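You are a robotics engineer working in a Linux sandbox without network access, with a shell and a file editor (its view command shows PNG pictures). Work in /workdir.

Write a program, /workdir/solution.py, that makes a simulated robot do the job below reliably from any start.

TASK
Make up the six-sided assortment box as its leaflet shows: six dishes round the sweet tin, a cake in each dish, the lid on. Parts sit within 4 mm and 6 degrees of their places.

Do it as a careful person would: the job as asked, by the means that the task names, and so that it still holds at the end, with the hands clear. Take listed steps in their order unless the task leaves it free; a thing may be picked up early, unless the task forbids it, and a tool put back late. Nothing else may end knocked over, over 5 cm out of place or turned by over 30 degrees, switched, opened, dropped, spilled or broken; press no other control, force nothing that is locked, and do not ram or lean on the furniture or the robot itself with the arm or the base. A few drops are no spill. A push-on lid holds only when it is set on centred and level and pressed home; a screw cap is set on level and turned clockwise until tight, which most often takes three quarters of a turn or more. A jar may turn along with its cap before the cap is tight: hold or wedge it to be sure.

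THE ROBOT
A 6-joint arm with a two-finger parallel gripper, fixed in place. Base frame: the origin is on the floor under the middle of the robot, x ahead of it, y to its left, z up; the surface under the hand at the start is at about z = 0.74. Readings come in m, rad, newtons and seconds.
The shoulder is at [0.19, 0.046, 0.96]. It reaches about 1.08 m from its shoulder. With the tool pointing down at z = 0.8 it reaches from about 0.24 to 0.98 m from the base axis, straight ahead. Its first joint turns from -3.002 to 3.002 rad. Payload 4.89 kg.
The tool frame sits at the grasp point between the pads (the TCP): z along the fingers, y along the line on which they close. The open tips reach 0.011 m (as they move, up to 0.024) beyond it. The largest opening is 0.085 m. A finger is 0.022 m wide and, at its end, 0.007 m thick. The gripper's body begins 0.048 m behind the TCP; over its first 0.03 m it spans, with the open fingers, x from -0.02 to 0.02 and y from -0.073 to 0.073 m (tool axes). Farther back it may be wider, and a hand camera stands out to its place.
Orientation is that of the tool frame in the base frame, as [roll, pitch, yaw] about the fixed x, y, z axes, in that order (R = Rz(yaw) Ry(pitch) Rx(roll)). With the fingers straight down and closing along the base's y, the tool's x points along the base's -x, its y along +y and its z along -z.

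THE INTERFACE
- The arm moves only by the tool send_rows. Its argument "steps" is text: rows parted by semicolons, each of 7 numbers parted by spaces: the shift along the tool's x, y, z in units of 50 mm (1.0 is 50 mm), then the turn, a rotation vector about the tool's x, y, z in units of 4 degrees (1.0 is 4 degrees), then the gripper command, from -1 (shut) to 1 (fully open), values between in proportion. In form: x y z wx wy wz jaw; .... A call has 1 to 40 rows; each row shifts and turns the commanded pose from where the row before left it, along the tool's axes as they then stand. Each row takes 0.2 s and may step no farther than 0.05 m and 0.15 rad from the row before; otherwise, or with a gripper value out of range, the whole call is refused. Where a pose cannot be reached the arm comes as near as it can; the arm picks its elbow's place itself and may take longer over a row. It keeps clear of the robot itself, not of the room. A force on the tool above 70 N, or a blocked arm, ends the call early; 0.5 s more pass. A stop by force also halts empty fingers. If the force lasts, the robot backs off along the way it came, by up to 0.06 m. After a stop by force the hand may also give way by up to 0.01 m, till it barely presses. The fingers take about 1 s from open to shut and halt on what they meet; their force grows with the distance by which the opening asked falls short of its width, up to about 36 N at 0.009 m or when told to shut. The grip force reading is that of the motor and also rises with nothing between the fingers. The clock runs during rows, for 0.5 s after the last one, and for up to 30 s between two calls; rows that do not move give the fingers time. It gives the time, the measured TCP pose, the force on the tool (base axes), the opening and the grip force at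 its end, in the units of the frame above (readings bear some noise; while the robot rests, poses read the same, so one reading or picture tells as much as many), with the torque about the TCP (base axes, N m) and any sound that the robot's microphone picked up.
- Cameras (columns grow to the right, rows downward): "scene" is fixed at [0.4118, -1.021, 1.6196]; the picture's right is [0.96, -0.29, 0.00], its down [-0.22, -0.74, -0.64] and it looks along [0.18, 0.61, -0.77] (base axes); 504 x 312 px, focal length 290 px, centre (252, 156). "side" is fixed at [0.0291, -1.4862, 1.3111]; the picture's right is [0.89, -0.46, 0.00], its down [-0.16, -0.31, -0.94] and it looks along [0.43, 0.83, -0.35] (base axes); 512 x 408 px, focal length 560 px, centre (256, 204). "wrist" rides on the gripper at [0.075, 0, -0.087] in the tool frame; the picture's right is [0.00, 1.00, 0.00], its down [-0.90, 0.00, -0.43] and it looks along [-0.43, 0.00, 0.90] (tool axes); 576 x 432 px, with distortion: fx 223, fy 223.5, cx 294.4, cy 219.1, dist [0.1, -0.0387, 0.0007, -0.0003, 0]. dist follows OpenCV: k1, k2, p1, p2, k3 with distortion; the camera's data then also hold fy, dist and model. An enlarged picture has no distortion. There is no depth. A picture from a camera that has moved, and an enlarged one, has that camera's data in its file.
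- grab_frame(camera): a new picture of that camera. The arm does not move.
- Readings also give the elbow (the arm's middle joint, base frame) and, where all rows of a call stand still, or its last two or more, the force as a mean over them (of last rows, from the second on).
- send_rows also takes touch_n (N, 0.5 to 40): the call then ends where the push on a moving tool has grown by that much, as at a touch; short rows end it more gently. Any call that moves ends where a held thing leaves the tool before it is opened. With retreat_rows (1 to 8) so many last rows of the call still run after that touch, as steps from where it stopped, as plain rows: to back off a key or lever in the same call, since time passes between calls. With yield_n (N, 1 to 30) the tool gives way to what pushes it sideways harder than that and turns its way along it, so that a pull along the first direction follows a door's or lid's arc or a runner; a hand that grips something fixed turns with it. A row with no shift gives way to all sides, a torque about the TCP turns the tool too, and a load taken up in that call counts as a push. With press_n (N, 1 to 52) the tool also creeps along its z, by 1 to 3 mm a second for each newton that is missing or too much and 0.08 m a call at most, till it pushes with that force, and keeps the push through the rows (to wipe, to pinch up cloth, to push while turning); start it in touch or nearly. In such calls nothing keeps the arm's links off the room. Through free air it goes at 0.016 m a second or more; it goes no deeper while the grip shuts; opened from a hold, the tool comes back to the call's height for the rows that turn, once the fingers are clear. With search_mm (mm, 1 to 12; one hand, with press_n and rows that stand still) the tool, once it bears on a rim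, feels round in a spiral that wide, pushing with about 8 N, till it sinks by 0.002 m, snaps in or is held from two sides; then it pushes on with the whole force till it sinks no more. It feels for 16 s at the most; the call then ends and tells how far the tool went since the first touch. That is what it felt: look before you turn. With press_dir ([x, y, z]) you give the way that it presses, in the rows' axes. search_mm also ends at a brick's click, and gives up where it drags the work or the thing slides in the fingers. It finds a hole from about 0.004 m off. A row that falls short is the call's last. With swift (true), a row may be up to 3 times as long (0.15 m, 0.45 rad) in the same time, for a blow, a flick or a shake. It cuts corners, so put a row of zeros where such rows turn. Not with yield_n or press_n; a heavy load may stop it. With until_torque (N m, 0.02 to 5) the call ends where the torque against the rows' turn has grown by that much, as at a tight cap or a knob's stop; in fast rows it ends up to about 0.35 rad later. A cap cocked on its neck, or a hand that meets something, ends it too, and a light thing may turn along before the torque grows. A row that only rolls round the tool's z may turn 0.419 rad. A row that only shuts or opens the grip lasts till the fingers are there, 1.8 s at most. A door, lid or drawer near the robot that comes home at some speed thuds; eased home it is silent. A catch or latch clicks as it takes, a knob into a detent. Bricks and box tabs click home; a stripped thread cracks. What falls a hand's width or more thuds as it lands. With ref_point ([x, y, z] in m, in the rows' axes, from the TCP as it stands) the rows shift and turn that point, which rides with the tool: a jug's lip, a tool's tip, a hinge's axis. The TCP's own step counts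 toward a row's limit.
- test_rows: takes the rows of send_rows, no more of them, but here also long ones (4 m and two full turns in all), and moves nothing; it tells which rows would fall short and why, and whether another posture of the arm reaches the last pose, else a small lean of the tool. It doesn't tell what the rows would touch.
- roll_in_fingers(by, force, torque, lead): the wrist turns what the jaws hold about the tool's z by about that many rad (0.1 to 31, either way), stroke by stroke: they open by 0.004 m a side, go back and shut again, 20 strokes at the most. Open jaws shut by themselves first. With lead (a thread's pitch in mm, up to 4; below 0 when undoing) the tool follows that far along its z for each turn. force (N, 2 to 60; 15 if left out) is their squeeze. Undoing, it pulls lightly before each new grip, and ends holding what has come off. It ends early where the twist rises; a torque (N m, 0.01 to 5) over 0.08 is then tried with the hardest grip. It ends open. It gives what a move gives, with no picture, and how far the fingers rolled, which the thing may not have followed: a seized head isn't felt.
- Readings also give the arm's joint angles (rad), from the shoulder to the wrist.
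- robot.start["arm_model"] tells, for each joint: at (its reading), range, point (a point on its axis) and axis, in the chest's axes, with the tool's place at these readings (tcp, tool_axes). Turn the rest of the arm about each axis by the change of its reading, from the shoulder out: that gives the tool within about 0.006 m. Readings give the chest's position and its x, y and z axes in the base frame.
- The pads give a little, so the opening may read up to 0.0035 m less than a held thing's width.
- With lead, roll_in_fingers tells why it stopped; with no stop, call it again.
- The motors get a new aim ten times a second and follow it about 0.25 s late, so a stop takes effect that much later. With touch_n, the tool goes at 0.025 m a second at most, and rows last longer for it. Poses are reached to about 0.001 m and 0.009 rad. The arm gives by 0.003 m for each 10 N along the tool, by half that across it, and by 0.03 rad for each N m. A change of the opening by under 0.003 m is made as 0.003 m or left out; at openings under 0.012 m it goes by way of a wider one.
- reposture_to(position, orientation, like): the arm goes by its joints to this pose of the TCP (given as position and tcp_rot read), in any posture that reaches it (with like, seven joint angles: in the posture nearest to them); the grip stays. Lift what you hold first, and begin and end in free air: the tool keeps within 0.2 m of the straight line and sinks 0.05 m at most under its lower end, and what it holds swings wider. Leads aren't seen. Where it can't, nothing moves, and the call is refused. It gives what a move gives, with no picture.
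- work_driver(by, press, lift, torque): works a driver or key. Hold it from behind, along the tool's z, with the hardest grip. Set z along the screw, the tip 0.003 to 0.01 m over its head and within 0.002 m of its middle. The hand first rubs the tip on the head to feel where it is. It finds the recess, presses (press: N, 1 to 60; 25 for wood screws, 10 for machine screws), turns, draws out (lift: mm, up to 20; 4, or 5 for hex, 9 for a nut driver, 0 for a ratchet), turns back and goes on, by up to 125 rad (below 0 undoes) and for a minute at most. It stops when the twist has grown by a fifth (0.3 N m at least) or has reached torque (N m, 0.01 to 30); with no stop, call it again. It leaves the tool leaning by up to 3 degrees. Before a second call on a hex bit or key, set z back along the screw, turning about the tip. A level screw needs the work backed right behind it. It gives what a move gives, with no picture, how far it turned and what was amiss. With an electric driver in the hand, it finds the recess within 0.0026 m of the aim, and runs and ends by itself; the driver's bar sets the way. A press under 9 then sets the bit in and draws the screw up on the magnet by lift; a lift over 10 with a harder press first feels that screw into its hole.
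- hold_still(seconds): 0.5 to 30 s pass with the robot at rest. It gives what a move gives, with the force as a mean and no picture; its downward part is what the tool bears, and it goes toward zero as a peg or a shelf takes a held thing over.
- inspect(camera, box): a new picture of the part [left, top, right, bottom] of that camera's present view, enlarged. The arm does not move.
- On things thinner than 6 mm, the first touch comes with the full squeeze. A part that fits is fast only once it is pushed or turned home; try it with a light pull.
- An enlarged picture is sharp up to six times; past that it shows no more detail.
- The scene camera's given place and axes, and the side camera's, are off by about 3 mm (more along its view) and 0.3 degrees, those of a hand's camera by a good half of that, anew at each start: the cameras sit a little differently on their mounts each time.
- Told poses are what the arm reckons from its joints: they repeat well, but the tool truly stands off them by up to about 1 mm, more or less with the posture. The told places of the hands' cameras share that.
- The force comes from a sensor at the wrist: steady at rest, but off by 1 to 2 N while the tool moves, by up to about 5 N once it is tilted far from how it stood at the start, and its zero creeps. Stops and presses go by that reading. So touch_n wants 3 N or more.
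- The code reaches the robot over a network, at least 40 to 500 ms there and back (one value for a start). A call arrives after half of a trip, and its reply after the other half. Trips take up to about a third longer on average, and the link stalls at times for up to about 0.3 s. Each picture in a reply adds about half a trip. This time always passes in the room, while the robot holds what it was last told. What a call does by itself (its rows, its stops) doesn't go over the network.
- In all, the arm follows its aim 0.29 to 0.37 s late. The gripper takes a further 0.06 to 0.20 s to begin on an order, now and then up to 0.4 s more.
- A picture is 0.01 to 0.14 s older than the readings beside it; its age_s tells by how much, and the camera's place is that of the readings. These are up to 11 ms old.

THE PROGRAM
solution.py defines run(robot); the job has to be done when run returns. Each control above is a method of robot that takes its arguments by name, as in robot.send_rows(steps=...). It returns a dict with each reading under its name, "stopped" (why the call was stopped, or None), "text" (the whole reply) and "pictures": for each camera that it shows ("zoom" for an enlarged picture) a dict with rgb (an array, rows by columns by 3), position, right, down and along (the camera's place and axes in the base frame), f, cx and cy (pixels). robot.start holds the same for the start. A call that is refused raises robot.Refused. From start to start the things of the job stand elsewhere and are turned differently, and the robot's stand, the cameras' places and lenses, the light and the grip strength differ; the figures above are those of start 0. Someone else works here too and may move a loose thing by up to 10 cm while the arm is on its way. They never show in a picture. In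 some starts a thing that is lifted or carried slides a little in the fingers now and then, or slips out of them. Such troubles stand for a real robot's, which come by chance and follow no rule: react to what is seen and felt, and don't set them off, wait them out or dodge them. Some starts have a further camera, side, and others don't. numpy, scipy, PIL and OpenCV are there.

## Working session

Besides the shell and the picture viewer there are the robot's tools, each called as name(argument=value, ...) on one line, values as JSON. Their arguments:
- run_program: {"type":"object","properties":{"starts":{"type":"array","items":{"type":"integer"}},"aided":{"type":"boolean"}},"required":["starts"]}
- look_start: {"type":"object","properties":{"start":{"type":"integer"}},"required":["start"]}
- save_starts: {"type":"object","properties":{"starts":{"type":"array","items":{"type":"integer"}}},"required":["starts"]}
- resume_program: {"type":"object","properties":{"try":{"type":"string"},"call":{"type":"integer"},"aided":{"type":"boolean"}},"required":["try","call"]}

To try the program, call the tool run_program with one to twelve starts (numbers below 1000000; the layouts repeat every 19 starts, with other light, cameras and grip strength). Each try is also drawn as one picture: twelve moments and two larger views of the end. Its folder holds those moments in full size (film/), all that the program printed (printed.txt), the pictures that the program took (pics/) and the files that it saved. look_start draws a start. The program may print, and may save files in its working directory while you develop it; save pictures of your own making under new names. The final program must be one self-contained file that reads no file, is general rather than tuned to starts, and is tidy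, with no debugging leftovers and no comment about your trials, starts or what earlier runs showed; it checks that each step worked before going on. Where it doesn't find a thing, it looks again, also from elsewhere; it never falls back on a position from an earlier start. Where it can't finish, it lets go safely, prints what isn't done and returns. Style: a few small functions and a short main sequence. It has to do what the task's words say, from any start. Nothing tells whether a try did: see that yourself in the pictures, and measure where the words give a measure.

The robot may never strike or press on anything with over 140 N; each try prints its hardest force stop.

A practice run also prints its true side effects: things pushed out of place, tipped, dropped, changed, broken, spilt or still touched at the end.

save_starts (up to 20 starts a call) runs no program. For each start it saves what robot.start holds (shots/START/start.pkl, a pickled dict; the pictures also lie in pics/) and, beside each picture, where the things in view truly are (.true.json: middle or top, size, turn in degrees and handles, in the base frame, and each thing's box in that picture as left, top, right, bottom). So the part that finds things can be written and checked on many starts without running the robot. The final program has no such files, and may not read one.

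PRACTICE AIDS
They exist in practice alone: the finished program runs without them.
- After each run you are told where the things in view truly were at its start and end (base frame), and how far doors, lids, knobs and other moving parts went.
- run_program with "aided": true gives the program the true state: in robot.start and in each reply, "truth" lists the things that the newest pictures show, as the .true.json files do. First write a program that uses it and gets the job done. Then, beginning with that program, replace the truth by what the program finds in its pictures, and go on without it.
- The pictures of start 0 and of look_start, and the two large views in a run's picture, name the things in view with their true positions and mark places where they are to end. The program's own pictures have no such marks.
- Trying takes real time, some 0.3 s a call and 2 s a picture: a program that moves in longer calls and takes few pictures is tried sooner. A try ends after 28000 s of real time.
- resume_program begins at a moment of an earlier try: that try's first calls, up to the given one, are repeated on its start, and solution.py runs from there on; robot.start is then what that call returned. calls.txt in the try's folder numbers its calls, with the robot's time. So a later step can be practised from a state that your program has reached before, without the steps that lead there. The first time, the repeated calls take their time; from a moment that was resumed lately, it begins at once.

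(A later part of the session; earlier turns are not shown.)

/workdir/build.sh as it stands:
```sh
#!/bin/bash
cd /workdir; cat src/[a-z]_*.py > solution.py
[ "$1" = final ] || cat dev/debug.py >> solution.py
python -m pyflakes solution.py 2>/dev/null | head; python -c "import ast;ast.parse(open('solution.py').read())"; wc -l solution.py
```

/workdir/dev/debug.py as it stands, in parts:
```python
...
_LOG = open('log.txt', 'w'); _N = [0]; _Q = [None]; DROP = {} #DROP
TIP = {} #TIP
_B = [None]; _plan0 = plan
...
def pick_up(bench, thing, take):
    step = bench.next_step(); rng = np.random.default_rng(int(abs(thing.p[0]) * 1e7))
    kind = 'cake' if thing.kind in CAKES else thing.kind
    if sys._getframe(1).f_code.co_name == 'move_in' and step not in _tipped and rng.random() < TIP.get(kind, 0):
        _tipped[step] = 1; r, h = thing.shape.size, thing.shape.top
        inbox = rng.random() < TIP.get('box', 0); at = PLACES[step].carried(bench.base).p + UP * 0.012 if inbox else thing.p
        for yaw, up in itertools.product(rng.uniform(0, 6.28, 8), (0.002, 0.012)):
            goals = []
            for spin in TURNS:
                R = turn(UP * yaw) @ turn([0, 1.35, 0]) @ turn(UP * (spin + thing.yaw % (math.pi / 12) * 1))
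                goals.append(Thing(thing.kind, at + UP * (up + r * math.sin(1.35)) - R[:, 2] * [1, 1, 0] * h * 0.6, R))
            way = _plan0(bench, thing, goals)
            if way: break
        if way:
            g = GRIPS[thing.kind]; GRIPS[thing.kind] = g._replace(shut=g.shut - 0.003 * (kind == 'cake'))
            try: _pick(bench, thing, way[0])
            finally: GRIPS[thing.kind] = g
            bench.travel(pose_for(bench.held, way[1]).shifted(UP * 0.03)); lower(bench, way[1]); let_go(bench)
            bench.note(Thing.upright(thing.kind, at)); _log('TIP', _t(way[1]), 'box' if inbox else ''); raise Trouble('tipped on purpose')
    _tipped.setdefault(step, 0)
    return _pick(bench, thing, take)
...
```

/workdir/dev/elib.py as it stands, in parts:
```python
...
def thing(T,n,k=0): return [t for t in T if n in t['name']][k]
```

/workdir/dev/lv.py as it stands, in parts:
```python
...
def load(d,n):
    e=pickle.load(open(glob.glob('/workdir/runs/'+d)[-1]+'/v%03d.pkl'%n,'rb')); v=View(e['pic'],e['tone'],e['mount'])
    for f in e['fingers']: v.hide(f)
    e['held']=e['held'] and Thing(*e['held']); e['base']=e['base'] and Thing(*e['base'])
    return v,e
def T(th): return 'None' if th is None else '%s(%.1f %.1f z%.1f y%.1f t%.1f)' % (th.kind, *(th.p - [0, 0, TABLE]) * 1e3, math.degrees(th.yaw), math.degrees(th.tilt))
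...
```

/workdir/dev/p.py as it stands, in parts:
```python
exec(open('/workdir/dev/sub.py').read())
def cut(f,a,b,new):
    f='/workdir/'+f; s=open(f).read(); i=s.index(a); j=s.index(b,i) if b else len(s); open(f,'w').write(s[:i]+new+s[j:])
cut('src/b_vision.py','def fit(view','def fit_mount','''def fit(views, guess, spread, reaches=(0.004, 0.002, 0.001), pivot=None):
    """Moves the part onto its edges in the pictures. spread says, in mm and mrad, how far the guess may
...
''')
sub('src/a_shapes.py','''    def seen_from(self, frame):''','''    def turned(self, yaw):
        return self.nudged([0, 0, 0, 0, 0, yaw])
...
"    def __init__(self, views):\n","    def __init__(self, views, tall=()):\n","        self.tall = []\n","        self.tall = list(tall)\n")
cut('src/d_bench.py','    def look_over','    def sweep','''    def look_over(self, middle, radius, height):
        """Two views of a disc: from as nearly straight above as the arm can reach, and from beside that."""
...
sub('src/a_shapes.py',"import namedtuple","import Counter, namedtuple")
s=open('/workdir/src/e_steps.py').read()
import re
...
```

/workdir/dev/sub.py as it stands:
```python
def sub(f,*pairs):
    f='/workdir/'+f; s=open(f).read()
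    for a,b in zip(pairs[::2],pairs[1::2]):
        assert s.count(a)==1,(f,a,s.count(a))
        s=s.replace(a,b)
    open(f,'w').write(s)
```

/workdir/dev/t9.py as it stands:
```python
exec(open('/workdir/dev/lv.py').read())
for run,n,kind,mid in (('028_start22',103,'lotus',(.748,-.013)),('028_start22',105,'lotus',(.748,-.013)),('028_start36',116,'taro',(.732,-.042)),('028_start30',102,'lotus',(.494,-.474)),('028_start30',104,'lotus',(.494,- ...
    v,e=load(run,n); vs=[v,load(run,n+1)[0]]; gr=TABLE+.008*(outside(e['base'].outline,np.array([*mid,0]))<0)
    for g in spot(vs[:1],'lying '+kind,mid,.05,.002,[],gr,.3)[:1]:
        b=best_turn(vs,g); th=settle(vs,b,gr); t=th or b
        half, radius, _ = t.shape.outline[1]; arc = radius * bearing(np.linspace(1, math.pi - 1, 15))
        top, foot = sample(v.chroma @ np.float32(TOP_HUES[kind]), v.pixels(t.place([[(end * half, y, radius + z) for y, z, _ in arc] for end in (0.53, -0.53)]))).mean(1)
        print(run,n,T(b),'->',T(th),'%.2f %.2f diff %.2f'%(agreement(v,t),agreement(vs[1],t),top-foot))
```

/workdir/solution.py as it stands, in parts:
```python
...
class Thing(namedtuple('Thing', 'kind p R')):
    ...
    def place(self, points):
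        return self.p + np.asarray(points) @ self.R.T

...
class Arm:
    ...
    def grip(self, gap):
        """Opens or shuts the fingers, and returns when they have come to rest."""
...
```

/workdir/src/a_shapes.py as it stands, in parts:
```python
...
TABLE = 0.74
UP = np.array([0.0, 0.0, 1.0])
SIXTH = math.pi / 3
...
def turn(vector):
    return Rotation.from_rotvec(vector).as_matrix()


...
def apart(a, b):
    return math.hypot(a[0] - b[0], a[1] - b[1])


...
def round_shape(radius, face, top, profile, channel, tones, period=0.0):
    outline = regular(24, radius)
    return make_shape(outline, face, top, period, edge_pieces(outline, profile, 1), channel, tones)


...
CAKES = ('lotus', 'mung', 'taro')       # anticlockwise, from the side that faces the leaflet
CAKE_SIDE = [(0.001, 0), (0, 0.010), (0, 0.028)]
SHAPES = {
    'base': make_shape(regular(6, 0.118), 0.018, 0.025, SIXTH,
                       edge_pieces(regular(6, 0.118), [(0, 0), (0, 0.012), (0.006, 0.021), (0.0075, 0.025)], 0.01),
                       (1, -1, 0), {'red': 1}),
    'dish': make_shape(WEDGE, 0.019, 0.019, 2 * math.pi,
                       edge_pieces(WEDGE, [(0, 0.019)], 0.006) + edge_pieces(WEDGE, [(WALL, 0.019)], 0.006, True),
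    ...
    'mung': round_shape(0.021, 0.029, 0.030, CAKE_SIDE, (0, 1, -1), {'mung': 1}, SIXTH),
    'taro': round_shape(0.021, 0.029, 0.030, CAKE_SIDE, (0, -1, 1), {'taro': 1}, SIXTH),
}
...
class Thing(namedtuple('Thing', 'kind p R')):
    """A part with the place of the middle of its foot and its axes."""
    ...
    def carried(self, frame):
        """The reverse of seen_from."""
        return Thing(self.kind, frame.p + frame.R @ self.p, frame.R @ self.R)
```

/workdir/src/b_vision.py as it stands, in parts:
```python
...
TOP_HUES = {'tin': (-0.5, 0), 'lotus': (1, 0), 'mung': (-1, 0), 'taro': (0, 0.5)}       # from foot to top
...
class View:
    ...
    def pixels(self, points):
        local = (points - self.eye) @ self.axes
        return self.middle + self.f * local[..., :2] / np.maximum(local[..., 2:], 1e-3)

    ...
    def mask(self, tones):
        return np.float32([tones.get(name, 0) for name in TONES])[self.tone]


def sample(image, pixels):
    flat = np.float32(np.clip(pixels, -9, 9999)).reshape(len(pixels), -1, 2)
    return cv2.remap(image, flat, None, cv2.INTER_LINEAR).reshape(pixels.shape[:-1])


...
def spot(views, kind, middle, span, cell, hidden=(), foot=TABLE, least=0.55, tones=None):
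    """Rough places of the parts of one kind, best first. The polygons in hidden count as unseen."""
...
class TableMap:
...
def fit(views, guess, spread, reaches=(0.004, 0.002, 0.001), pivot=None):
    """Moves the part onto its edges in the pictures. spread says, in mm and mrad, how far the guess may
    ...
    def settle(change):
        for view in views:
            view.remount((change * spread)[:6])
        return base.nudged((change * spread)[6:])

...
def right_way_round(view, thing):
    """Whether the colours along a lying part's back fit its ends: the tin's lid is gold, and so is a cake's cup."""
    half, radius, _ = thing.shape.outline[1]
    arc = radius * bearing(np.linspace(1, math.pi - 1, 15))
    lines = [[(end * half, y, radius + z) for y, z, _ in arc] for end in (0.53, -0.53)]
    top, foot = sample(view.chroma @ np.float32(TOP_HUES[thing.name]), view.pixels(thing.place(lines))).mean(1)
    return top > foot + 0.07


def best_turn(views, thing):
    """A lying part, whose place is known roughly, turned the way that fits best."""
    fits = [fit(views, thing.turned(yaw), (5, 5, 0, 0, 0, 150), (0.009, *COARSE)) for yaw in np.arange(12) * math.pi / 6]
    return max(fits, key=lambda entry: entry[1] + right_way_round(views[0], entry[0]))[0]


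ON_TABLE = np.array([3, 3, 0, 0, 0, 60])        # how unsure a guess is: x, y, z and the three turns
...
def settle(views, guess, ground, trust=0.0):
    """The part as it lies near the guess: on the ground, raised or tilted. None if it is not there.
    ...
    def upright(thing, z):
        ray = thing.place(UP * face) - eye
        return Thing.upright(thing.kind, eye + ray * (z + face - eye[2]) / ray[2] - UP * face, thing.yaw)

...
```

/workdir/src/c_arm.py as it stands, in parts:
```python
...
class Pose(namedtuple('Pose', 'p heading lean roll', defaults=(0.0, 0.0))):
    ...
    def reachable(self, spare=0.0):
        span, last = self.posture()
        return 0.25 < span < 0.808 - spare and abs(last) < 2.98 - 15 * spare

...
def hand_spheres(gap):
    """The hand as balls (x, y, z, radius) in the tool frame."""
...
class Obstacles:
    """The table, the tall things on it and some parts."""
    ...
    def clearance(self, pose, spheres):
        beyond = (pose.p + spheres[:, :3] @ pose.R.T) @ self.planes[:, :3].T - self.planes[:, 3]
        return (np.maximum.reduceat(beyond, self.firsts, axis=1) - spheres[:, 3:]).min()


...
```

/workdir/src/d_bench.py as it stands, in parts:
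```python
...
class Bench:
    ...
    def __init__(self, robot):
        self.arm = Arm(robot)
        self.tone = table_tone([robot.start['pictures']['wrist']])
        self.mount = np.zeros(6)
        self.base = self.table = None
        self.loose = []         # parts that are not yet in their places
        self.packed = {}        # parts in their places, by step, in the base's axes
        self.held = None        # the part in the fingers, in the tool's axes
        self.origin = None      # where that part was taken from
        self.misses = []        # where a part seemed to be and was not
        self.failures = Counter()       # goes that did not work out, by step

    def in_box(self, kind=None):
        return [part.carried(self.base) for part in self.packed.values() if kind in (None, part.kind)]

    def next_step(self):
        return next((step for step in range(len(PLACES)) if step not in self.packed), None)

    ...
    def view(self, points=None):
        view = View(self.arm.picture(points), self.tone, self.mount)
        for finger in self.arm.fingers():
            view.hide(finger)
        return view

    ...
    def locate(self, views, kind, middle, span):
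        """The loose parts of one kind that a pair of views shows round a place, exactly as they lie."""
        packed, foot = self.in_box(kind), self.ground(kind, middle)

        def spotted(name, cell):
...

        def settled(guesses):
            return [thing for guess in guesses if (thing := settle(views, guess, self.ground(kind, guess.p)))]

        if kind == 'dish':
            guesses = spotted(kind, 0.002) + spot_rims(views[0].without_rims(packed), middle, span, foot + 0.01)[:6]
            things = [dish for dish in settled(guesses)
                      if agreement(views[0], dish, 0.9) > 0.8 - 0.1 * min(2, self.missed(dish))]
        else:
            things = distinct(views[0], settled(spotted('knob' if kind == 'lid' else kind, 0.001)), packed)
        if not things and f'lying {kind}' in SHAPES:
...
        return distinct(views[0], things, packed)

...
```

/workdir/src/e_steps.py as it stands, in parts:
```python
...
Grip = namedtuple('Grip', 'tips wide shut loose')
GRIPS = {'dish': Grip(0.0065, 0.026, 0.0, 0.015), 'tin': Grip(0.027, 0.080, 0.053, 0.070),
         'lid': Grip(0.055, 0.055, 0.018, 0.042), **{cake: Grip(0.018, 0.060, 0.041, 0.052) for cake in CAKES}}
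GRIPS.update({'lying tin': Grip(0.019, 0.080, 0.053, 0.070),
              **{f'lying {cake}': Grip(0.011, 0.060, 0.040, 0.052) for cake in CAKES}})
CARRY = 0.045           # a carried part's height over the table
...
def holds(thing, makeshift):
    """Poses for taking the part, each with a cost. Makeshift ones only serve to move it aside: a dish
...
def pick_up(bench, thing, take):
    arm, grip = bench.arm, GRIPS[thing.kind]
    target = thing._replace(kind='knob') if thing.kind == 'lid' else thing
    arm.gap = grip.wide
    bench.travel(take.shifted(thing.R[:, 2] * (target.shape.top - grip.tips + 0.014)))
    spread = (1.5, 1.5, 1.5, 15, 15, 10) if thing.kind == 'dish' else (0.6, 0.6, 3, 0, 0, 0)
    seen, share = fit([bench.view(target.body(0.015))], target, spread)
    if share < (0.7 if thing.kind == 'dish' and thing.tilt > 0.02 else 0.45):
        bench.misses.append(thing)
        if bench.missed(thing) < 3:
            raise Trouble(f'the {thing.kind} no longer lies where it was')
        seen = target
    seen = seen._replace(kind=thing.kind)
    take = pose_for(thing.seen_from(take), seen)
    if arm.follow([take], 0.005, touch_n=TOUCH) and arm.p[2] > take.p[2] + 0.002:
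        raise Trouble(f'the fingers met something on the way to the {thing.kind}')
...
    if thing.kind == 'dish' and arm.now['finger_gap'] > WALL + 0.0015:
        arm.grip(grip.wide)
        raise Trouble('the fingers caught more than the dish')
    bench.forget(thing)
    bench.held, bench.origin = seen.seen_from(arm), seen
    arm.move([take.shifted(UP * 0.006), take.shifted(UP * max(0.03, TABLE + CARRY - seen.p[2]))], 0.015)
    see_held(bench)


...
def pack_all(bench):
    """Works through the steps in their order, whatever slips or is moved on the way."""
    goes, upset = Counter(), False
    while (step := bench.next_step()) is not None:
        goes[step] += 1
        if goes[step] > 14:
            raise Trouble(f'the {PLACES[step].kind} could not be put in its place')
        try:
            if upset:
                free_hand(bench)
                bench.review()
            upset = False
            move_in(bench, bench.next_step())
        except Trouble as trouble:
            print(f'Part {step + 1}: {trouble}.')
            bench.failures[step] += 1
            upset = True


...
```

```bash
cd /workdir && cat > /tmp/e8.py <<'EOF'
exec(open('/workdir/dev/sub.py').read())
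sub('src/b_vision.py',
'''for end in (0.53, -0.53)]
    top, foot = sample(''','''for end in (0.53, -0.53, -0.85)]
    top, *foot = sample(''', "return top > foot + 0.07", "return top > min(foot) + 0.06")
sub('dev/t9.py', "top, foot =", "top, *foot =", "(0.53, -0.53)", "(0.53, -0.53,-.85)", "top-foot", "top-min(foot)")
EOF
python /tmp/e8.py; OMP_NUM_THREADS=1 python dev/t9.py | sed 's/.*->//'; cat > dev/t10.py <<'EOF'
exec(open('/workdir/dev/lv.py').read())
import re
data=[]
for run in ('028_start26','027_start22','027_start28','027_start33','027_start26','028_start30'):
    ns=sorted({int(m[1]) for m in re.finditer(r'settle#(\d+) review taro',open('/workdir/runs/%s/log.txt'%run).read())})[:6]
    for n in ns:
        v,e=load(run,n); tr=e['truth']; tr=tr['things'] if isinstance(tr,dict) else tr
        for k,x in e['packed'].items():
            if x[0] in CAKES: data.append(([v,load(run,n+1)[0]],Thing(*x).carried(e['base']),tr))
for z0 in (None,.008,.010,.012):
    if z0: SHAPES['taro']=round_shape(0.021,0.029,0.030,[(0,z0),(0,.028)],(0,-1,1),{'taro':1},SIXTH)
    for kind in CAKES if z0 is None else ('taro',):
        r=[]
        for vs,g,tr in data:
            if g.kind!=kind: continue
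            g=Thing.upright(kind,[*g.p[:2],TABLE+.008],g.yaw); f,q=fit(vs,g,ON_TABLE*[1,1,1,1,1,0]); th=settle(vs,g,TABLE+.008,.1)
            err=min([apart(t['centre'],f.p) for t in tr if kind in t['name']]+[.1])
            r.append((q,err*1e3,th is None,th is not None and abs(th.top-f.top)>1e-3))
        r=np.array(r); print(z0,kind,len(r),'q mean %.2f min %.2f'%(r[:,0].mean(),r[:,0].min()),'err med %.2f'%np.median(r[:,1]),'none',r[:,2].sum(),'raised',r[:,3].sum())
EOF
OMP_NUM_THREADS=1 python dev/t10.py
```

```text
 lying lotus(748.9 -13.2 z8.0 y136.5 t0.0) 1.00 0.50 diff 0.18
 lying lotus(748.9 -13.3 z8.0 y137.8 t0.0) 1.00 0.60 diff 0.19
 lying taro(732.5 -42.3 z8.0 y55.0 t0.0) 1.00 1.00 diff 0.52
 lying lotus(494.1 -474.5 z0.0 y64.1 t0.0) 1.00 1.00 diff 0.23
 lying lotus(494.0 -474.6 z0.0 y63.1 t0.0) 1.00 1.00 diff 0.27
 lying lotus(728.3 101.6 z5.6 y91.8 t2.7) 1.00 0.94 diff 0.22
 lying mung(484.1 -407.8 z0.0 y-56.9 t0.0) 1.00 1.00 diff 0.31
 lying mung(590.0 237.6 z7.3 y135.8 t3.6) 1.00 1.00 diff 0.32
 lying tin(774.2 -309.9 z0.0 y71.0 t0.0) 0.92 0.78 diff 0.58
 lying tin(774.8 -309.3 z0.0 y71.1 t0.0) 0.56 0.81 diff 0.32
None lotus 52 q mean 0.88 min 0.73 err med 0.84 none 0.0 raised 2.0
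None mung 43 q mean 0.88 min 0.77 err med 0.88 none 0.0 raised 7.0
None taro 34 q mean 0.76 min 0.65 err med 0.88 none 0.0 raised 21.0
0.008 taro 34 q mean 0.87 min 0.73 err med 1.03 none 0.0 raised 9.0
0.01 taro 34 q mean 0.99 min 0.96 err med 1.07 none 0.0 raised 0.0
0.012 taro 34 q mean 1.00 min 0.98 err med 0.98 none 0.0 raised 0.0
```

```bash
cd /workdir && python - <<'EOF'
s=open('/workdir/dev/t10.py').read()
a=s.index('for z0 in'); b=s.index('        r=[]')
s=s[:a]+'''for z0 in (0.0,.0005,.001,.0015,.002,.003):
    for k in ('lotus','mung'): SHAPES[k]=round_shape(0.021,0.029,0.030,[(z0,0),(0,.010),(0,.028)],(0,1,-1),SHAPES[k].tones,SIXTH)
    for kind in ('lotus','mung'):
'''+s[b:]
open('/workdir/dev/t11.py','w').write(s)
EOF
OMP_NUM_THREADS=1 python dev/t11.py
```

```text
0.0 lotus 52 q mean 0.73 min 0.58 err med 0.70 none 0.0 raised 3.0
0.0 mung 43 q mean 0.73 min 0.60 err med 1.00 none 0.0 raised 11.0
0.0005 lotus 52 q mean 0.79 min 0.65 err med 0.70 none 0.0 raised 2.0
0.0005 mung 43 q mean 0.78 min 0.69 err med 0.95 none 0.0 raised 11.0
0.001 lotus 52 q mean 0.88 min 0.73 err med 0.84 none 0.0 raised 2.0
0.001 mung 43 q mean 0.88 min 0.77 err med 0.88 none 0.0 raised 7.0
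0.0015 lotus 52 q mean 0.94 min 0.73 err med 0.88 none 0.0 raised 0.0
0.0015 mung 43 q mean 0.96 min 0.90 err med 0.97 none 0.0 raised 0.0
0.002 lotus 52 q mean 0.96 min 0.75 err med 0.78 none 0.0 raised 0.0
0.002 mung 43 q mean 0.98 min 0.92 err med 0.90 none 0.0 raised 0.0
0.003 lotus 52 q mean 0.95 min 0.79 err med 0.75 none 0.0 raised 0.0
0.003 mung 43 q mean 0.98 min 0.92 err med 0.52 none 0.0 raised 0.0
```

```bash
cd /workdir && cat > /tmp/e9.py <<'EOF'
exec(open('/workdir/dev/sub.py').read())
sub('src/a_shapes.py', "CAKE_SIDE = [(0.001, 0), (0, 0.010), (0, 0.028)]", "CAKE_SIDE = [(0.0025, 0), (0, 0.011), (0, 0.028)]       # the lowest step is its gold cup",
"0.030, CAKE_SIDE, (0, -1, 1)", "0.030, CAKE_SIDE[1:], (0, -1, 1)")
EOF
python /tmp/e9.py; ./build.sh; sed -i "s/TIP = {} #TIP/TIP = {'cake':0.8,'box':0.4} #TIP/" solution.py
```

```text
1440 solution.py
```

run_program(starts=[22,26,30,36], aided=true)

```text
start 22: the program ran to its end; ended at 1674 s after 932 calls; force stops 0; side effects: none; picture: runs/029_start22/film.png
truly, at the start (base frame, m): assortment box base middle [0.827, -0.025, 0.752], turned -87.0 degrees; wedge dish middle [0.527, 0.121, 0.749], turned 26.0 degrees; wedge dish middle [0.54, 0.262, 0.749], turned 179.0 degrees; wedge dish middle [0.695, 0.196, 0.749], turned 150.0 degrees; wedge dish middle [0.68, 0.395, 0.749], turned -30.0 degrees; wedge dish middle [0.855, 0.226, 0.749], turned -115.0 degrees; wedge dish middle [1.013, 0.332, 0.749], turned -101.0 degrees; lotus cake middle [0.654, 0.007, 0.761], turned 173.0 degrees; mung bean cake middle [0.624, -0.33, 0.761], turned 88.0 degrees; taro cake middle [0.632, -0.172, 0.761], turned -90.0 degrees; lotus cake middle [0.589, -0.461, 0.755],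 turned 4.0 degrees; mung bean cake middle [0.522, -0.092, 0.755], turned -39.0 degrees; taro cake middle [0.504, -0.18, 0.755], turned -103.0 degrees; round sweet tin middle [0.524, -0.331, 0.762], turned 42.0 degrees; assortment box lid middle [0.83, -0.285, 0.778], turned -60.0 degrees; cake board middle [0.632, -0.21, 0.743], turned -90.0 degrees
truly, at the end (base frame, m): assortment box base middle [0.83, -0.023, 0.752], turned -87.0 degrees; wedge dish middle [0.792, 0.036, 0.754], turned 33.0 degrees; wedge dish middle [0.76, -0.026, 0.754], turned 93.0 degrees; wedge dish middle [0.899, -0.019, 0.754], turned -87.0 degrees; wedge dish middle [0.797, -0.085, 0.754], turned 153.0 degrees; wedge dish middle [0.862, 0.038, 0.754], turned -27.0 degrees; wedge dish middle [0.867, -0.082, 0.754], turned -147.0 degrees; lotus cake middle [0.905, -0.018, 0.764], turned 153.0 degrees; mung bean cake middle [0.624, -0.33, 0.761], turned 88.0 degrees; taro cake middle [0.639, -0.158, 0.767], turned -13.0 degrees; lotus cake middle [0.744, -0.033, 0.77], turned -77.0 degrees; mung bean cake middle [0.864, 0.044, 0.764], turned -86.0 degrees; taro cake middle [0.788, 0.04, 0.764], turned -87.0 degrees; round sweet tin middle [0.83, -0.023, 0.767], turned 43.0 degrees; assortment box lid middle [0.83, -0.285, 0.778], turned -60.0 degrees
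Part 9: tipped on purpose.
Part 9: the lying mung cannot be moved aside.
Part 9: the lying lotus cannot be moved aside.
Part 9: the lying lotus cannot be moved aside.
Part 10: tipped on purpose.
Part 10: the lying taro is not in the fingers.
Part 11: tipped on purpose.
Part 11: the lying lotus cannot be moved aside.
Part 7: the lying mung cannot be moved aside.
Part 11: the lying mung cannot be moved aside.
Part 11: the lying mung cannot be moved aside.
Part 11: the lying mung cannot be moved aside.
Part 11: the lying mung cannot be moved aside.
Part 11: the lying mung cannot be moved aside.
Part 11: the lying mung cannot be moved aside.
Part 11: the lying mung cannot be moved aside.
Part 11: the lying mung cannot be moved aside.
Part 11: the lying mung cannot be moved aside.
Part 11: the lying mung cannot be moved aside.
Part 11: the lying mung cannot be moved aside.
Part 11: the lying mung cannot be moved aside.
Not done: the lotus could not be put in its place. Still to pack: lotus, mung, taro, lid
t 1673 views 377 packed 10
err d1.0/0 d1.4/0 d0.3/0 d0.7/0 d1.3/0 d1.2/0 t0.0/0 l1.1/0 m0.2/1 t1.2/0 l12.7/10 m150.1/1 t150.7/0 l262.0/27

start 26: the program ran to its end; ended at 1115 s after 684 calls; force stops 0; side effects: none; picture: runs/029_start26/film.png
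truly, at the start (base frame, m): assortment box base middle [0.691, 0.38, 0.752], turned -48.0 degrees; wedge dish middle [0.345, 0.393, 0.749], turned -11.0 degrees; wedge dish middle [0.247, 0.514, 0.749], turned -111.0 degrees; wedge dish middle [0.465, 0.499, 0.749], turned 127.0 degrees; wedge dish middle [0.365, 0.663, 0.749], turned -54.0 degrees; wedge dish middle [0.575, 0.614, 0.749], turned -46.0 degrees; wedge dish middle [0.58, 0.83, 0.749], turned -42.0 degrees; lotus cake middle [0.492, 0.341, 0.755], turned -146.0 degrees; mung bean cake middle [0.614, 0.075, 0.755], turned 118.0 degrees; taro cake middle [0.441, 0.217, 0.755], turned -163.0 degrees; lotus cake middle [0.728, 0.095, 0.761], turned -45.0 degrees; mung bean cake middle [0.603, 0.225, 0.761], turned -140.0 degrees; taro cake middle [0.801, -0.114, 0.755], turned -161.0 degrees; round sweet tin middle [0.722, -0.063, 0.762], turned -159.0 degrees; assortment box lid middle [0.895, 0.208, 0.778], turned -15.0 degrees; flat sweet carton middle [0.262, 0.785, 0.785], turned 45.0 degrees
truly, at the end (base frame, m): assortment box base middle [0.689, 0.381, 0.752], turned -49.0 degrees; wedge dish middle [0.624, 0.403, 0.754], turned 71.0 degrees; wedge dish middle [0.702, 0.313, 0.754], turned -169.0 degrees; wedge dish middle [0.676, 0.45, 0.754], turned 11.0 degrees; wedge dish middle [0.636, 0.336, 0.754], turned 131.0 degrees; wedge dish middle [0.742, 0.428, 0.754], turned -49.0 degrees; wedge dish middle [0.756, 0.36, 0.754], turned -109.0 degrees; lotus cake middle [0.745, 0.432, 0.764], turned -107.0 degrees; mung bean cake middle [0.704, 0.308, 0.764], turned 133.0 degrees; taro cake middle [0.618, 0.405, 0.764], turned -107.0 degrees; lotus cake middle [0.633, 0.332, 0.764],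 turned -49.0 degrees; mung bean cake middle [0.674, 0.455, 0.764], turned -109.0 degrees; taro cake middle [0.759, 0.358, 0.764], turned -108.0 degrees; round sweet tin middle [0.69, 0.381, 0.767], turned -148.0 degrees; assortment box lid middle [0.69, 0.381, 0.79], turned -49.0 degrees; cake board middle [0.701, 0.121, 0.743], turned -45.0 degrees
Part 2: the move was stopped: stopped in row 5: the held thing left the tool; the commanded pose is now the measured one.
Part 5: the move was stopped: stopped in row 5: the held thing left the tool; the commanded pose is now the measured one.
Part 8: tipped on purpose.
Part 9: tipped on purpose.
Part 9: the lying mung is not in the fingers.
Part 10: tipped on purpose.
Part 13: tipped on purpose.
t 1115 views 232 packed 14
err d1.1/0 d0.5/0 d1.4/0 d0.9/0 d0.8/0 d2.0/0 t1.0/0 l1.9/2 m0.8/0 t0.4/2 l0.6/0 m0.9/2 t1.7/1 l1.0/0

start 30: the program ran to its end; ended at 1095 s after 635 calls; force stops 0; side effects: none; picture: runs/029_start30/film.png
truly, at the start (base frame, m): assortment box base middle [0.767, -0.408, 0.752], turned -85.0 degrees; wedge dish middle [0.569, -0.175, 0.749], turned -171.0 degrees; wedge dish middle [0.595, -0.018, 0.749], turned 97.0 degrees; wedge dish middle [0.72, -0.17, 0.749], turned 84.0 degrees; wedge dish middle [0.736, 0.0, 0.749], turned -100.0 degrees; wedge dish middle [0.825, -0.171, 0.749], turned -83.0 degrees; wedge dish middle [0.98, -0.042, 0.749], turned 165.0 degrees; lotus cake middle [0.489, -0.479, 0.755], turned 57.0 degrees; mung bean cake middle [0.479, -0.402, 0.755], turned 89.0 degrees; taro cake middle [0.591, -0.3, 0.755], turned 35.0 degrees; lotus cake middle [0.395, -0.604, 0.755], turned -60.0 degrees; mung bean cake middle [0.471, -0.336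, 0.755], turned 80.0 degrees; taro cake middle [0.556, -0.599, 0.761], turned 39.0 degrees; round sweet tin middle [0.698, -0.699, 0.762], turned -114.0 degrees; assortment box lid middle [0.78, -0.685, 0.778], turned -60.0 degrees; cake board middle [0.582, -0.61, 0.743], turned -90.0 degrees
truly, at the end (base frame, m): assortment box base middle [0.767, -0.407, 0.752], turned -85.0 degrees; wedge dish middle [0.727, -0.349, 0.754], turned 35.0 degrees; wedge dish middle [0.697, -0.412, 0.754], turned 95.0 degrees; wedge dish middle [0.796, -0.343, 0.754], turned -25.0 degrees; wedge dish middle [0.736, -0.47, 0.754], turned 155.0 degrees; wedge dish middle [0.836, -0.401, 0.754], turned -85.0 degrees; wedge dish middle [0.807, -0.464, 0.754], turned -145.0 degrees; lotus cake middle [0.841, -0.4, 0.764], turned 96.0 degrees; mung bean cake middle [0.736, -0.475, 0.764], turned 152.0 degrees; taro cake middle [0.723, -0.345, 0.764], turned 35.0 degrees; lotus cake middle [0.693, -0.413, 0.764], turned -26.0 degrees; mung bean cake middle [0.798, -0.337, 0.764], turned 95.0 degrees; taro cake middle [0.81, -0.467, 0.764], turned -25.0 degrees; round sweet tin middle [0.766, -0.406, 0.767], turned -110.0 degrees; assortment box lid middle [0.767, -0.407, 0.79], turned -85.0 degrees; cake board middle [0.582, -0.61, 0.743], turned -90.0 degrees
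Part 8: tipped on purpose.
Part 9: tipped on purpose.
Part 11: tipped on purpose.
Part 13: tipped on purpose.
t 1094 views 217 packed 14
err d0.7/0 d0.8/0 d0.7/0 d1.1/0 d1.5/0 d0.4/0 t1.4/0 l0.9/1 m2.1/0 t1.1/0 l0.9/1 m0.7/3 t1.4/0 l0.0/0

start 36: the program ran to its end; ended at 1401 s after 950 calls; force stops 0; side effects: mung cake broken; taro cake broken; picture: runs/029_start36/film.png
truly, at the start (base frame, m): assortment box base middle [0.757, -0.12, 0.752], turned -94.0 degrees; wedge dish middle [0.545, 0.137, 0.749], turned -10.0 degrees; wedge dish middle [0.465, 0.288, 0.749], turned 133.0 degrees; wedge dish middle [0.697, 0.147, 0.749], turned 104.0 degrees; wedge dish middle [0.687, 0.32, 0.749], turned -180.0 degrees; wedge dish middle [0.843, 0.132, 0.749], turned -93.0 degrees; wedge dish middle [0.881, 0.294, 0.749], turned -155.0 degrees; lotus cake middle [0.575, -0.088, 0.761], turned 95.0 degrees; mung bean cake middle [0.509, -0.175, 0.755], turned -8.0 degrees; taro cake middle [0.582, 0.041, 0.755], turned 44.0 degrees; lotus cake middle [0.462, -0.245, 0.755], turned 152.0 degrees; mung bean cake middle [0.449, -0.012, 0.755], turned 153.0 degrees; taro cake middle [0.49, -0.355, 0.755], turned 36.0 degrees; round sweet tin middle [0.493, -0.564, 0.762], turned 31.0 degrees; assortment box lid middle [0.78, -0.385, 0.778], turned -60.0 degrees; cake board middle [0.582, -0.31, 0.743], turned -90.0 degrees
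truly, at the end (base frame, m): assortment box base middle [0.758, -0.122, 0.752], turned -94.0 degrees; wedge dish middle [0.728, -0.058, 0.754], turned 26.0 degrees; wedge dish middle [0.688, -0.117, 0.754], turned 86.0 degrees; wedge dish middle [0.798, -0.064, 0.754], turned -34.0 degrees; wedge dish middle [0.788, -0.185, 0.754], turned -154.0 degrees; wedge dish middle [0.828, -0.127, 0.754], turned -94.0 degrees; wedge dish middle [0.718, -0.179, 0.754], turned 146.0 degrees; lotus cake middle [0.834, -0.126, 0.764], turned 86.0 degrees; mung bean cake middle [0.8, -0.06, 0.764], turned -33.0 degrees; taro cake middle [0.725, -0.055, 0.764], turned 26.0 degrees; lotus cake middle [0.685, -0.116, 0.764], turned 144.0 degrees; mung bean cake middle [0.716, -0.184, 0.764], turned 145.0 degrees; taro cake middle [0.79, -0.189, 0.764], turned 27.0 degrees; round sweet tin middle [0.758, -0.121, 0.767], turned 27.0 degrees; assortment box lid middle [0.758, -0.122, 0.79], turned -34.0 degrees; cake board middle [0.582, -0.31, 0.743], turned -90.0 degrees
Part 4: the dish no longer lies where it was.
Part 10: tipped on purpose.
Part 10: the lying taro is not in the fingers.
Part 10: the taro is not in the fingers.
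Part 11: tipped on purpose.
Part 11: the lying lotus cannot be moved aside.
Part 11: the lying mung cannot be moved aside.
Part 11: the lying lotus cannot be moved aside.
Part 12: tipped on purpose.
Part 12: the mung is not in the fingers.
Part 10: the mung is not in the fingers.
Part 12: the mung is not in the fingers.
Part 12: the mung is not in the fingers.
Part 13: tipped on purpose.
Part 13: the taro is not in the fingers.
Part 13: the taro is not in the fingers.
Part 13: the taro is not in the fingers.
t 1401 views 360 packed 14
err d0.2/0 d0.9/0 d1.3/0 d0.2/0 d1.3/0 d0.7/0 t1.0/0 l1.7/0 m0.2/1 t0.4/0 l2.0/2 m0.2/1 t1.0/1 l0.0/0
```

```bash
cd /workdir && cat dev/grips.py; for s in 22 36; do echo == $s; grep -E "TIP|< examine lying|> pick_up (lying|lotus|mung|taro)|< let_go lying|! (set_aside|pick_up|seat)|gap (3[0-9]|4[01])/" runs/029_start$s/log.txt | grep -v " lid(" | sed 's/  */ /g; s/ err .*//; s/\[.*\] gap/gap/' | awk '/ send /{ if($3==1){g=g" "$5$6}; next} {if(g)print "     "substr(g,1,120); g=""; print}' | cut -c1-130 | head -$([ $s = 22 ] && echo 32 || echo 75); done
```

```text
import sys,re,glob
for run in sys.argv[1:]:
  for d in sorted(glob.glob('/workdir/runs/'+run+'_start*')):
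    out=[];cur=None
    for l in open(d+'/log.txt'):
        m=re.search(r'> pick_up (lotus|mung|taro)\(.* t([\d.]+)\).* l(\S+) r',l)
        if m: cur=[m[1][0]+('^' if float(m[2])>3 else '')]; out.append(cur); continue
        if cur is not None:
            if '> seat' in l or '! ' in l or '> set_aside' in l: cur=None; continue
            m=re.search(r'gap (3\d|4[0-4])/([\d.]+) F([\d.]+)',l)
            if m: cur.append(m[2]+'/'+m[3]+('!' if 'STOP' in l else ''))
    print(d[-11:],' | '.join(' '.join(c) for c in out))
== 22
 352.2 > pick_up lotus(654.5 7.2 z5.1 y24.0 t0.0) [655 7 z45.5 h1.05 l-0.00 r0.00]
      41/41.4F0.5 41/41.4F1.2
 387.2 > pick_up mung(522.8 -91.9 z0.0 y51.0 t0.0) [520 -104 z43.2 h-1.83 l-0.84 r0.00]
      38/36.5F0.0 38/38.4F0.7 38/38.4F1.2
 416.4 TIP mung(860.5 28.1 z42.7 y51.1 t77.3) box
 485.8 < examine lying mung(775.3 34.2 z8.0 y138.0 t0.0) cpu 1.3
 510.9 ! set_aside the lying mung cannot be moved aside
 545.0 < examine lying lotus(773.1 36.2 z8.0 y-39.3 t0.0) cpu 4.2
 570.1 ! set_aside the lying lotus cannot be moved aside
 592.0 < examine lying lotus(773.0 36.3 z8.0 y-38.8 t0.0) cpu 1.4
 617.4 ! set_aside the lying lotus cannot be moved aside
 654.4 < examine lying mung(775.4 34.2 z8.0 y138.4 t0.0) cpu 2.0
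 680.3 > pick_up lying mung(775.4 34.2 z8.0 y138.4 t0.0) [775 34 z48.8 h-0.73 l-0.00 r0.00]
      38/38.8F1.3 38/38.8F1.9
 712.2 < let_go lying mung(720.3 130.1 z-0.0 y138.4 t0.1) cpu 0.0
 723.7 < examine lying mung(718.8 131.2 z0.0 y137.0 t0.0) cpu 0.8
 748.6 > pick_up lying mung(718.8 131.2 z0.0 y137.0 t0.0) [711 139 z36.7 h2.39 l-0.72 r0.00]
      38/38.4F2.0 38/38.4F2.5
 782.0 < let_go lying mung(634.3 188.0 z14.7 y136.7 t74.5) cpu 0.0
 794.4 > pick_up mung(653.9 169.5 z0.0 y45.0 t0.0) [654 169 z40.4 h1.57 l-0.00 r0.00]
      39/40.3F5.1 39/39.5F1.4 39/39.5F1.8
 831.1 > pick_up taro(633.0 -171.7 z5.2 y0.0 t0.0) [631 -181 z49.0 h1.31 l0.60 r0.00]
      38/40.3F1.2 38/38.4F1.5 38/38.4F1.5
 857.4 TIP taro(626.5 -188.0 z27.9 y-6.5 t77.3) 
 870.5 < examine lying taro(638.3 -160.3 z6.0 y70.3 t2.0) cpu 0.8
 895.3 > pick_up lying taro(638.3 -160.3 z6.0 y70.3 t2.0) [642 -149 z42.3 h1.23 l-0.76 r-0.00]
      40/41.4F0.0 40/41.4F0.1
 919.8 ! set_aside the lying taro is not in the fingers
      40/41.4F0.1 40/41.4F0.0
 948.3 > pick_up taro(505.5 -179.6 z0.0 y48.0 t0.0) [505 -180 z40.4 h1.31 l-0.00 r0.00]
      40/45.6F1.0 40/39.5F2.1 40/39.5F2.1
 986.5 > pick_up lotus(589.4 -461.1 z0.0 y35.0 t0.0) [597 -453 z43.6 h0.79 l-0.72 r0.00]
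== 36
 193.8 ! pick_up the dish no longer lies where it was
 193.8 ! set_aside the dish no longer lies where it was
 364.5 > pick_up lotus(574.8 -88.1 z4.7 y5.0 t0.0) [575 -88 z45.2 h0.52 l-0.00 r0.00]
      41/41.6F0.4 41/41.6F1.3
 394.1 > pick_up mung(508.9 -174.6 z0.0 y21.0 t0.0) [509 -175 z40.4 h0.79 l-0.00 r0.00]
      41/39.6F0.8 41/39.6F0.9
 423.9 > pick_up taro(581.7 40.8 z0.0 y14.0 t0.0) [594 41 z43.2 h-0.00 l-0.84 r0.00]
      38/38.9F2.0 38/38.4F2.0
 446.2 TIP taro(599.2 40.3 z22.7 y12.3 t77.3) 
 457.6 < examine lying taro(568.8 38.8 z0.0 y177.5 t0.0) cpu 0.8
 479.4 > pick_up lying taro(568.8 38.8 z0.0 y177.5 t0.0) [559 39 z36.9 h-0.04 l0.60 r0.00]
      40/41.6F0.1 40/41.6F0.2
 499.7 ! pick_up the lying taro is not in the fingers
 499.7 ! set_aside the lying taro is not in the fingers
      40/39.6F0.1 40/39.6F0.2
 513.3 < examine lying taro(571.6 38.5 z0.0 y175.8 t0.0) cpu 0.8
 535.3 > pick_up lying taro(571.6 38.5 z0.0 y175.8 t0.0) [562 39 z36.9 h-0.07 l0.60 r0.00]
      39/39.6F1.0 39/39.6F1.2
 565.6 < let_go lying taro(629.1 61.0 z14.3 y176.1 t74.5) cpu 0.0
 590.6 > pick_up taro(649.8 58.2 z0.0 y59.0 t0.0) [650 58 z40.4 h2.09 l-0.00 r0.00]
      40/41.6F0.0 40/41.6F0.9
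 601.0 ! pick_up the taro is not in the fingers
      40/40.5F0.0 40/40.5F0.1
 614.7 > pick_up taro(650.4 59.5 z0.0 y58.0 t0.0) [650 60 z40.4 h2.09 l-0.00 r0.00]
      40/38.9F2.0 40/38.9F1.6
 643.8 > pick_up lotus(461.5 -245.7 z0.0 y2.0 t0.0) [466 -242 z43.2 h0.79 l-0.36 r0.00]
      38/38.9F2.5 38/38.9F2.5
 666.3 TIP lotus(695.6 -104.2 z42.7 y-0.6 t77.3) box
 677.6 < examine lying lotus(677.5 -126.1 z10.8 y-138.6 t3.5) cpu 1.9
 699.8 ! set_aside the lying lotus cannot be moved aside
 719.9 < examine lying mung(675.0 -129.2 z8.0 y41.0 t0.0) cpu 1.1
 741.3 ! set_aside the lying mung cannot be moved aside
 761.4 < examine lying lotus(675.4 -128.6 z8.0 y-138.3 t0.0) cpu 1.5
 782.9 ! set_aside the lying lotus cannot be moved aside
 819.4 < examine lying lotus(676.3 -127.6 z11.0 y-139.8 t1.3) cpu 1.5
 841.0 > pick_up lying lotus(676.3 -127.6 z11.0 y-139.8 t1.3) [667 -135 z47.4 h0.70 l0.74 r-0.00]
      39/39.1F5.6 39/38.0F2.9 39/38.0F2.3
 870.7 < let_go lying lotus(569.5 -28.1 z14.0 y-139.7 t74.5) cpu 0.0
 884.7 > pick_up lotus(585.5 -11.1 z0.0 y0.0 t0.0) [586 -11 z40.4 h0.79 l-0.00 r0.00]
      39/39.6F1.2 39/39.6F1.2
 915.0 > pick_up mung(449.2 -11.3 z0.0 y3.0 t0.0) [449 -0 z43.6 h1.57 l-0.72 r0.00]
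      38/38.4F0.4 38/38.9F0.5
 939.3 TIP mung(716.7 -166.1 z42.7 y-0.0 t77.3) box
1015.3 > pick_up mung(429.7 -40.3 z0.0 y59.0 t0.0) [430 -40 z40.4 h1.83 l-0.00 r0.00]
      40/40.5F0.1 40/40.5F0.2
1024.3 ! pick_up the mung is not in the fingers
      40/40.5F0.1 40/40.5F0.1
1039.0 > pick_up mung(428.4 -40.8 z0.0 y58.0 t0.0) [428 -41 z40.4 h1.83 l-0.00 r0.00]
      40/40.5F0.1 40/40.5F0.0
1048.0 ! pick_up the mung is not in the fingers
      40/40.5F0.1 40/40.5F0.1
1062.7 > pick_up mung(427.5 -41.0 z0.0 y58.0 t0.0) [428 -41 z40.4 h1.83 l-0.00 r0.00]
      40/40.5F0.0 40/40.5F0.0
1071.6 ! pick_up the mung is not in the fingers
      40/40.5F0.1 40/40.5F0.0
1086.3 > pick_up mung(426.3 -41.3 z0.0 y58.0 t0.0) [426 -41 z40.4 h1.83 l-0.00 r0.00]
      40/40.0F0.0 40/40.0F0.0
1095.3 ! pick_up the mung is not in the fingers
      40/40.0F0.1 40/40.0F0.1
1109.9 > pick_up mung(425.2 -41.5 z0.0 y59.0 t0.0) [425 -42 z40.4 h1.83 l-0.00 r0.00]
      39/39.1F0.3 39/39.1F0.4
1140.5 > pick_up taro(489.4 -355.6 z0.0 y6.0 t0.0) [496 -345 z43.2 h1.05 l-0.84 r0.00]
      38/38.9F2.8 38/38.9F3.0
1163.0 TIP taro(497.2 -339.8 z22.7 y9.7 t77.3) 
1181.0 < examine lying taro(489.0 -365.4 z0.0 y-113.3 t0.0) cpu 0.8
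1202.7 > pick_up lying taro(489.0 -365.4 z0.0 y-113.3 t0.0) [485 -375 z36.7 h1.16 l0.72 r0.00]
      38/38.4F0.0 38/38.9F0.5
1227.5 < let_go lying taro(462.2 -464.1 z32.1 y-113.2 t74.1) cpu 0.0
1244.9 > pick_up taro(472.8 -433.1 z0.0 y2.0 t0.0) [473 -433 z40.4 h1.31 l-0.00 r0.00]
      41/41.2F0.0 41/41.2F0.1
1253.9 ! pick_up the taro is not in the fingers
      41/41.2F0.1 41/41.2F0.1
1274.8 > pick_up taro(471.7 -432.9 z0.0 y2.0 t0.0) [472 -433 z40.4 h1.31 l-0.00 r0.00]
      40/40.5F0.1 40/40.5F0.1
1284.0 ! pick_up the taro is not in the fingers
```

```bash
cd /workdir && cat > dev/t12.py <<'EOF'
exec(open('/workdir/dev/lv.py').read())
import re
for run,t,th in (('029_start22',485,Thing.upright('lying mung',[.7753,.0342,TABLE+.008],math.radians(138))),('029_start36',677,Thing('lying lotus',np.array([.6775,-.1261,TABLE+.0108]),turn(UP*math.radians(-138.6))@turn([0,.06,0]))),('029_start36',760,Thing.upright('lying lotus',[.6754,-.1286,TABLE+.008],math.radians(-138.3)))):
    n=[int(m[2]) for m in re.finditer(r'([\d.]+) +settle#(\d+)',open('/workdir/runs/%s/log.txt'%run).read()) if float(m[1])>t][0]
    v,e=load(run,n); parts=[e['base']]+[Thing(*x).carried(e['base']) for x in e['packed'].values()]+[th]
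    g=GRIPS[th.kind]
    for take,cost in holds(th,True):
        if cost and abs(take.lean)<.15:
            c=[(round(Obstacles([],[p]).clearance(take,hand_spheres(g.wide))*1e3,1),p.kind) for p in parts]
            print(run,'h%.2f l%.2f'%take[1:3],take.reachable(.006),sorted(c)[:3])
EOF
python dev/t12.py; grep -A4 "485.8 > set_aside" runs/029_start22/log.txt | cut -c1-120;  grep -B3 "510.9 ! set_aside" runs/029_start22/log.txt | cut -c1-420
```

```text
029_start22 h2.41 l-0.00 True [(np.float64(6.0), 'dish'), (np.float64(6.0), 'dish'), (np.float64(8.8), 'lying mung')]
029_start22 h2.41 l0.12 True [(np.float64(6.4), 'dish'), (np.float64(6.4), 'dish'), (np.float64(8.8), 'lying mung')]
029_start22 h2.41 l-0.12 True [(np.float64(6.4), 'dish'), (np.float64(6.4), 'dish'), (np.float64(8.8), 'lying mung')]
029_start22 h-0.73 l-0.00 True [(np.float64(6.0), 'dish'), (np.float64(6.0), 'dish'), (np.float64(8.8), 'lying mung')]
029_start22 h-0.73 l0.12 True [(np.float64(6.4), 'dish'), (np.float64(6.4), 'dish'), (np.float64(8.8), 'lying mung')]
029_start22 h-0.73 l-0.12 True [(np.float64(6.4), 'dish'), (np.float64(6.4), 'dish'), (np.float64(8.8), 'lying mung')]
029_start36 h-2.42 l-0.06 True [(np.float64(7.3), 'base'), (np.float64(8.3), 'dish'), (np.float64(8.3), 'dish')]
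029_start36 h-2.42 l0.06 True [(np.float64(8.6), 'base'), (np.float64(8.8), 'lying lotus'), (np.float64(9.6), 'dish')]
029_start36 h0.72 l0.06 True [(np.float64(7.3), 'base'), (np.float64(8.3), 'dish'), (np.float64(8.3), 'dish')]
029_start36 h0.72 l-0.06 True [(np.float64(8.6), 'base'), (np.float64(8.8), 'lying lotus'), (np.float64(9.6), 'dish')]
029_start36 h-2.41 l-0.00 True [(np.float64(5.0), 'base'), (np.float64(6.0), 'dish'), (np.float64(6.0), 'dish')]
029_start36 h-2.41 l0.12 True [(np.float64(5.4), 'base'), (np.float64(6.4), 'dish'), (np.float64(6.4), 'dish')]
029_start36 h-2.41 l-0.12 True [(np.float64(5.4), 'base'), (np.float64(6.4), 'dish'), (np.float64(6.4), 'dish')]
029_start36 h0.73 l-0.00 True [(np.float64(5.0), 'base'), (np.float64(6.0), 'dish'), (np.float64(6.0), 'dish')]
029_start36 h0.73 l0.12 True [(np.float64(5.4), 'base'), (np.float64(6.4), 'dish'), (np.float64(6.4), 'dish')]
029_start36 h0.73 l-0.12 True [(np.float64(5.4), 'base'), (np.float64(6.4), 'dish'), (np.float64(6.4), 'dish')]
 485.8 > set_aside lying mung(775.3 34.2 z8.0 y138.0 t0.0)
 485.8 > survey
 485.8 > review
 490.0    send 9 [846 -7 z213.0 h0.79 l0.00 r0.00] gap 85/85.1 F0.0 err [-0.7 -1.  -0.6] [-2.5  0.3 -3.8] f [0.1 0.6 1.5
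 492.5    send 6 [761 77 z213.0 h0.79 l0.00 r0.00] gap 85/85.1 F0.1 err [-0.2  0.2  0.5] [ 5.4  2.5 -3.8] f [ 0.6 -0.4  
 510.9 < plan None cpu 0.0
 510.9 > plan lying mung(775.3 34.2 z8.0 y138.0 t0.0) .
 510.9 < plan None cpu 0.0
 510.9 ! set_aside the lying mung cannot be moved aside
```

```bash
cd /workdir && cat > /tmp/e10.py <<'EOF'
exec(open('/workdir/dev/sub.py').read())
sub('src/b_vision.py',
'''    """Whether the colours along a lying part's back fit its ends: the tin's lid is gold, and so is a cake's cup."""
''','''    """Whether a lying part's back shows its own colour, with the gold at the right end."""
''',
'''    lines = [[(end * half, y, radius + z) for y, z, _ in arc] for end in (0.53, -0.53, -0.85)]
    top, *foot = sample(view.chroma @ np.float32(TOP_HUES[thing.name]), view.pixels(thing.place(lines))).mean(1)
    return top > min(foot) + 0.06
''','''    lines = view.pixels(thing.place([[(x * half, y, radius + z) for y, z, _ in arc] for x in (0.1, 0.53, -0.53, -0.85)]))
    _, top, *foot = sample(view.chroma @ np.float32(TOP_HUES[thing.name]), lines).mean(1)
    return top > min(foot) + 0.06 and sample(view.mask({**SHAPES[thing.name].tones, 'red': 1}), lines)[0].mean() > 0.5
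''')
sub('src/d_bench.py',
'''        def spotted(name, cell):
            return spot(views[:1], name, middle, span, cell, [part.outline for part in packed], foot, 0.3)[:3]
''','''        def spotted(name, cell, hidden=packed):
            return spot(views[:1], name, middle, span, cell, [part.outline for part in hidden], foot, 0.3)[:3]
''',
'''            things = settled(best_turn(views, guess) for guess in spotted(f'lying {kind}', 0.002))
''','''            guesses = spotted(f'lying {kind}', 0.002, [part for part in self.in_box() if part.shape.round])
            things = settled(best_turn(views, guess) for guess in guesses)
''',
"        self.failures = Counter()       # goes that did not work out, by step\n", "        self.grips = Counter()  # how often a kind of part was gripped in a step\n")
sub('src/e_steps.py',
"Grip(0.011, 0.060, 0.040, 0.052)", "Grip(0.011, 0.060, 0.041, 0.052)",
'''    arm.grip(grip.shut - 0.001 * (thing.name in CAKES) * min(2, bench.failures[bench.next_step()] // 2))
''','''    arm.grip(grip.shut - 0.001 * (thing.name in CAKES) * min(2, bench.grips[thing.name, bench.next_step()] // 2))
    bench.grips[thing.name, bench.next_step()] += 1
''',
"            bench.failures[step] += 1\n", "")
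sub('dev/debug.py', "g.shut - 0.003 * (kind == 'cake')", "g.shut - 0.001 * (kind == 'cake')")
sub('dev/t9.py', "print(run,n,T(b)", "print([k for k in CAKES if k!=kind for g2 in spot(vs[:1],'lying '+k,mid,.05,.002,[],gr,.3)[:1] if settle(vs,best_turn(vs,g2),gr)],end=' '); print(run,n,T(b)")
EOF
python /tmp/e10.py; OMP_NUM_THREADS=1 python dev/t9.py | sed 's/ lying.*->//';  ./build.sh; sed -i "s/TIP = {} #TIP/TIP = {'cake':0.7,'tin':0.5,'box':0.5} #TIP/" solution.py
```

```text
[] 028_start22 103 lying lotus(748.9 -13.2 z8.0 y136.5 t0.0) 1.00 0.50 diff 0.18
[] 028_start22 105 lying lotus(748.9 -13.3 z8.0 y137.8 t0.0) 1.00 0.60 diff 0.19
[] 028_start36 116 lying taro(732.5 -42.3 z8.0 y55.0 t0.0) 1.00 1.00 diff 0.52
[] 028_start30 102 lying lotus(494.1 -474.5 z0.0 y64.1 t0.0) 1.00 1.00 diff 0.23
[] 028_start30 104 lying lotus(494.0 -474.6 z0.0 y63.1 t0.0) 1.00 1.00 diff 0.27
[] 028_start26 136 lying lotus(728.3 101.6 z5.6 y91.8 t2.7) 1.00 0.94 diff 0.22
[] 028_start30 127 lying mung(484.1 -407.8 z0.0 y-56.9 t0.0) 1.00 1.00 diff 0.31
[] 028_start26 92 lying mung(590.0 237.6 z7.3 y135.8 t3.6) 1.00 1.00 diff 0.32
[] 025_start28 576 lying tin(774.2 -309.9 z0.0 y71.0 t0.0) 0.92 0.78 diff 0.58
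[] 025_start28 528 lying tin(774.8 -309.3 z0.0 y71.1 t0.0) 0.56 0.81 diff 0.32
1441 solution.py
```

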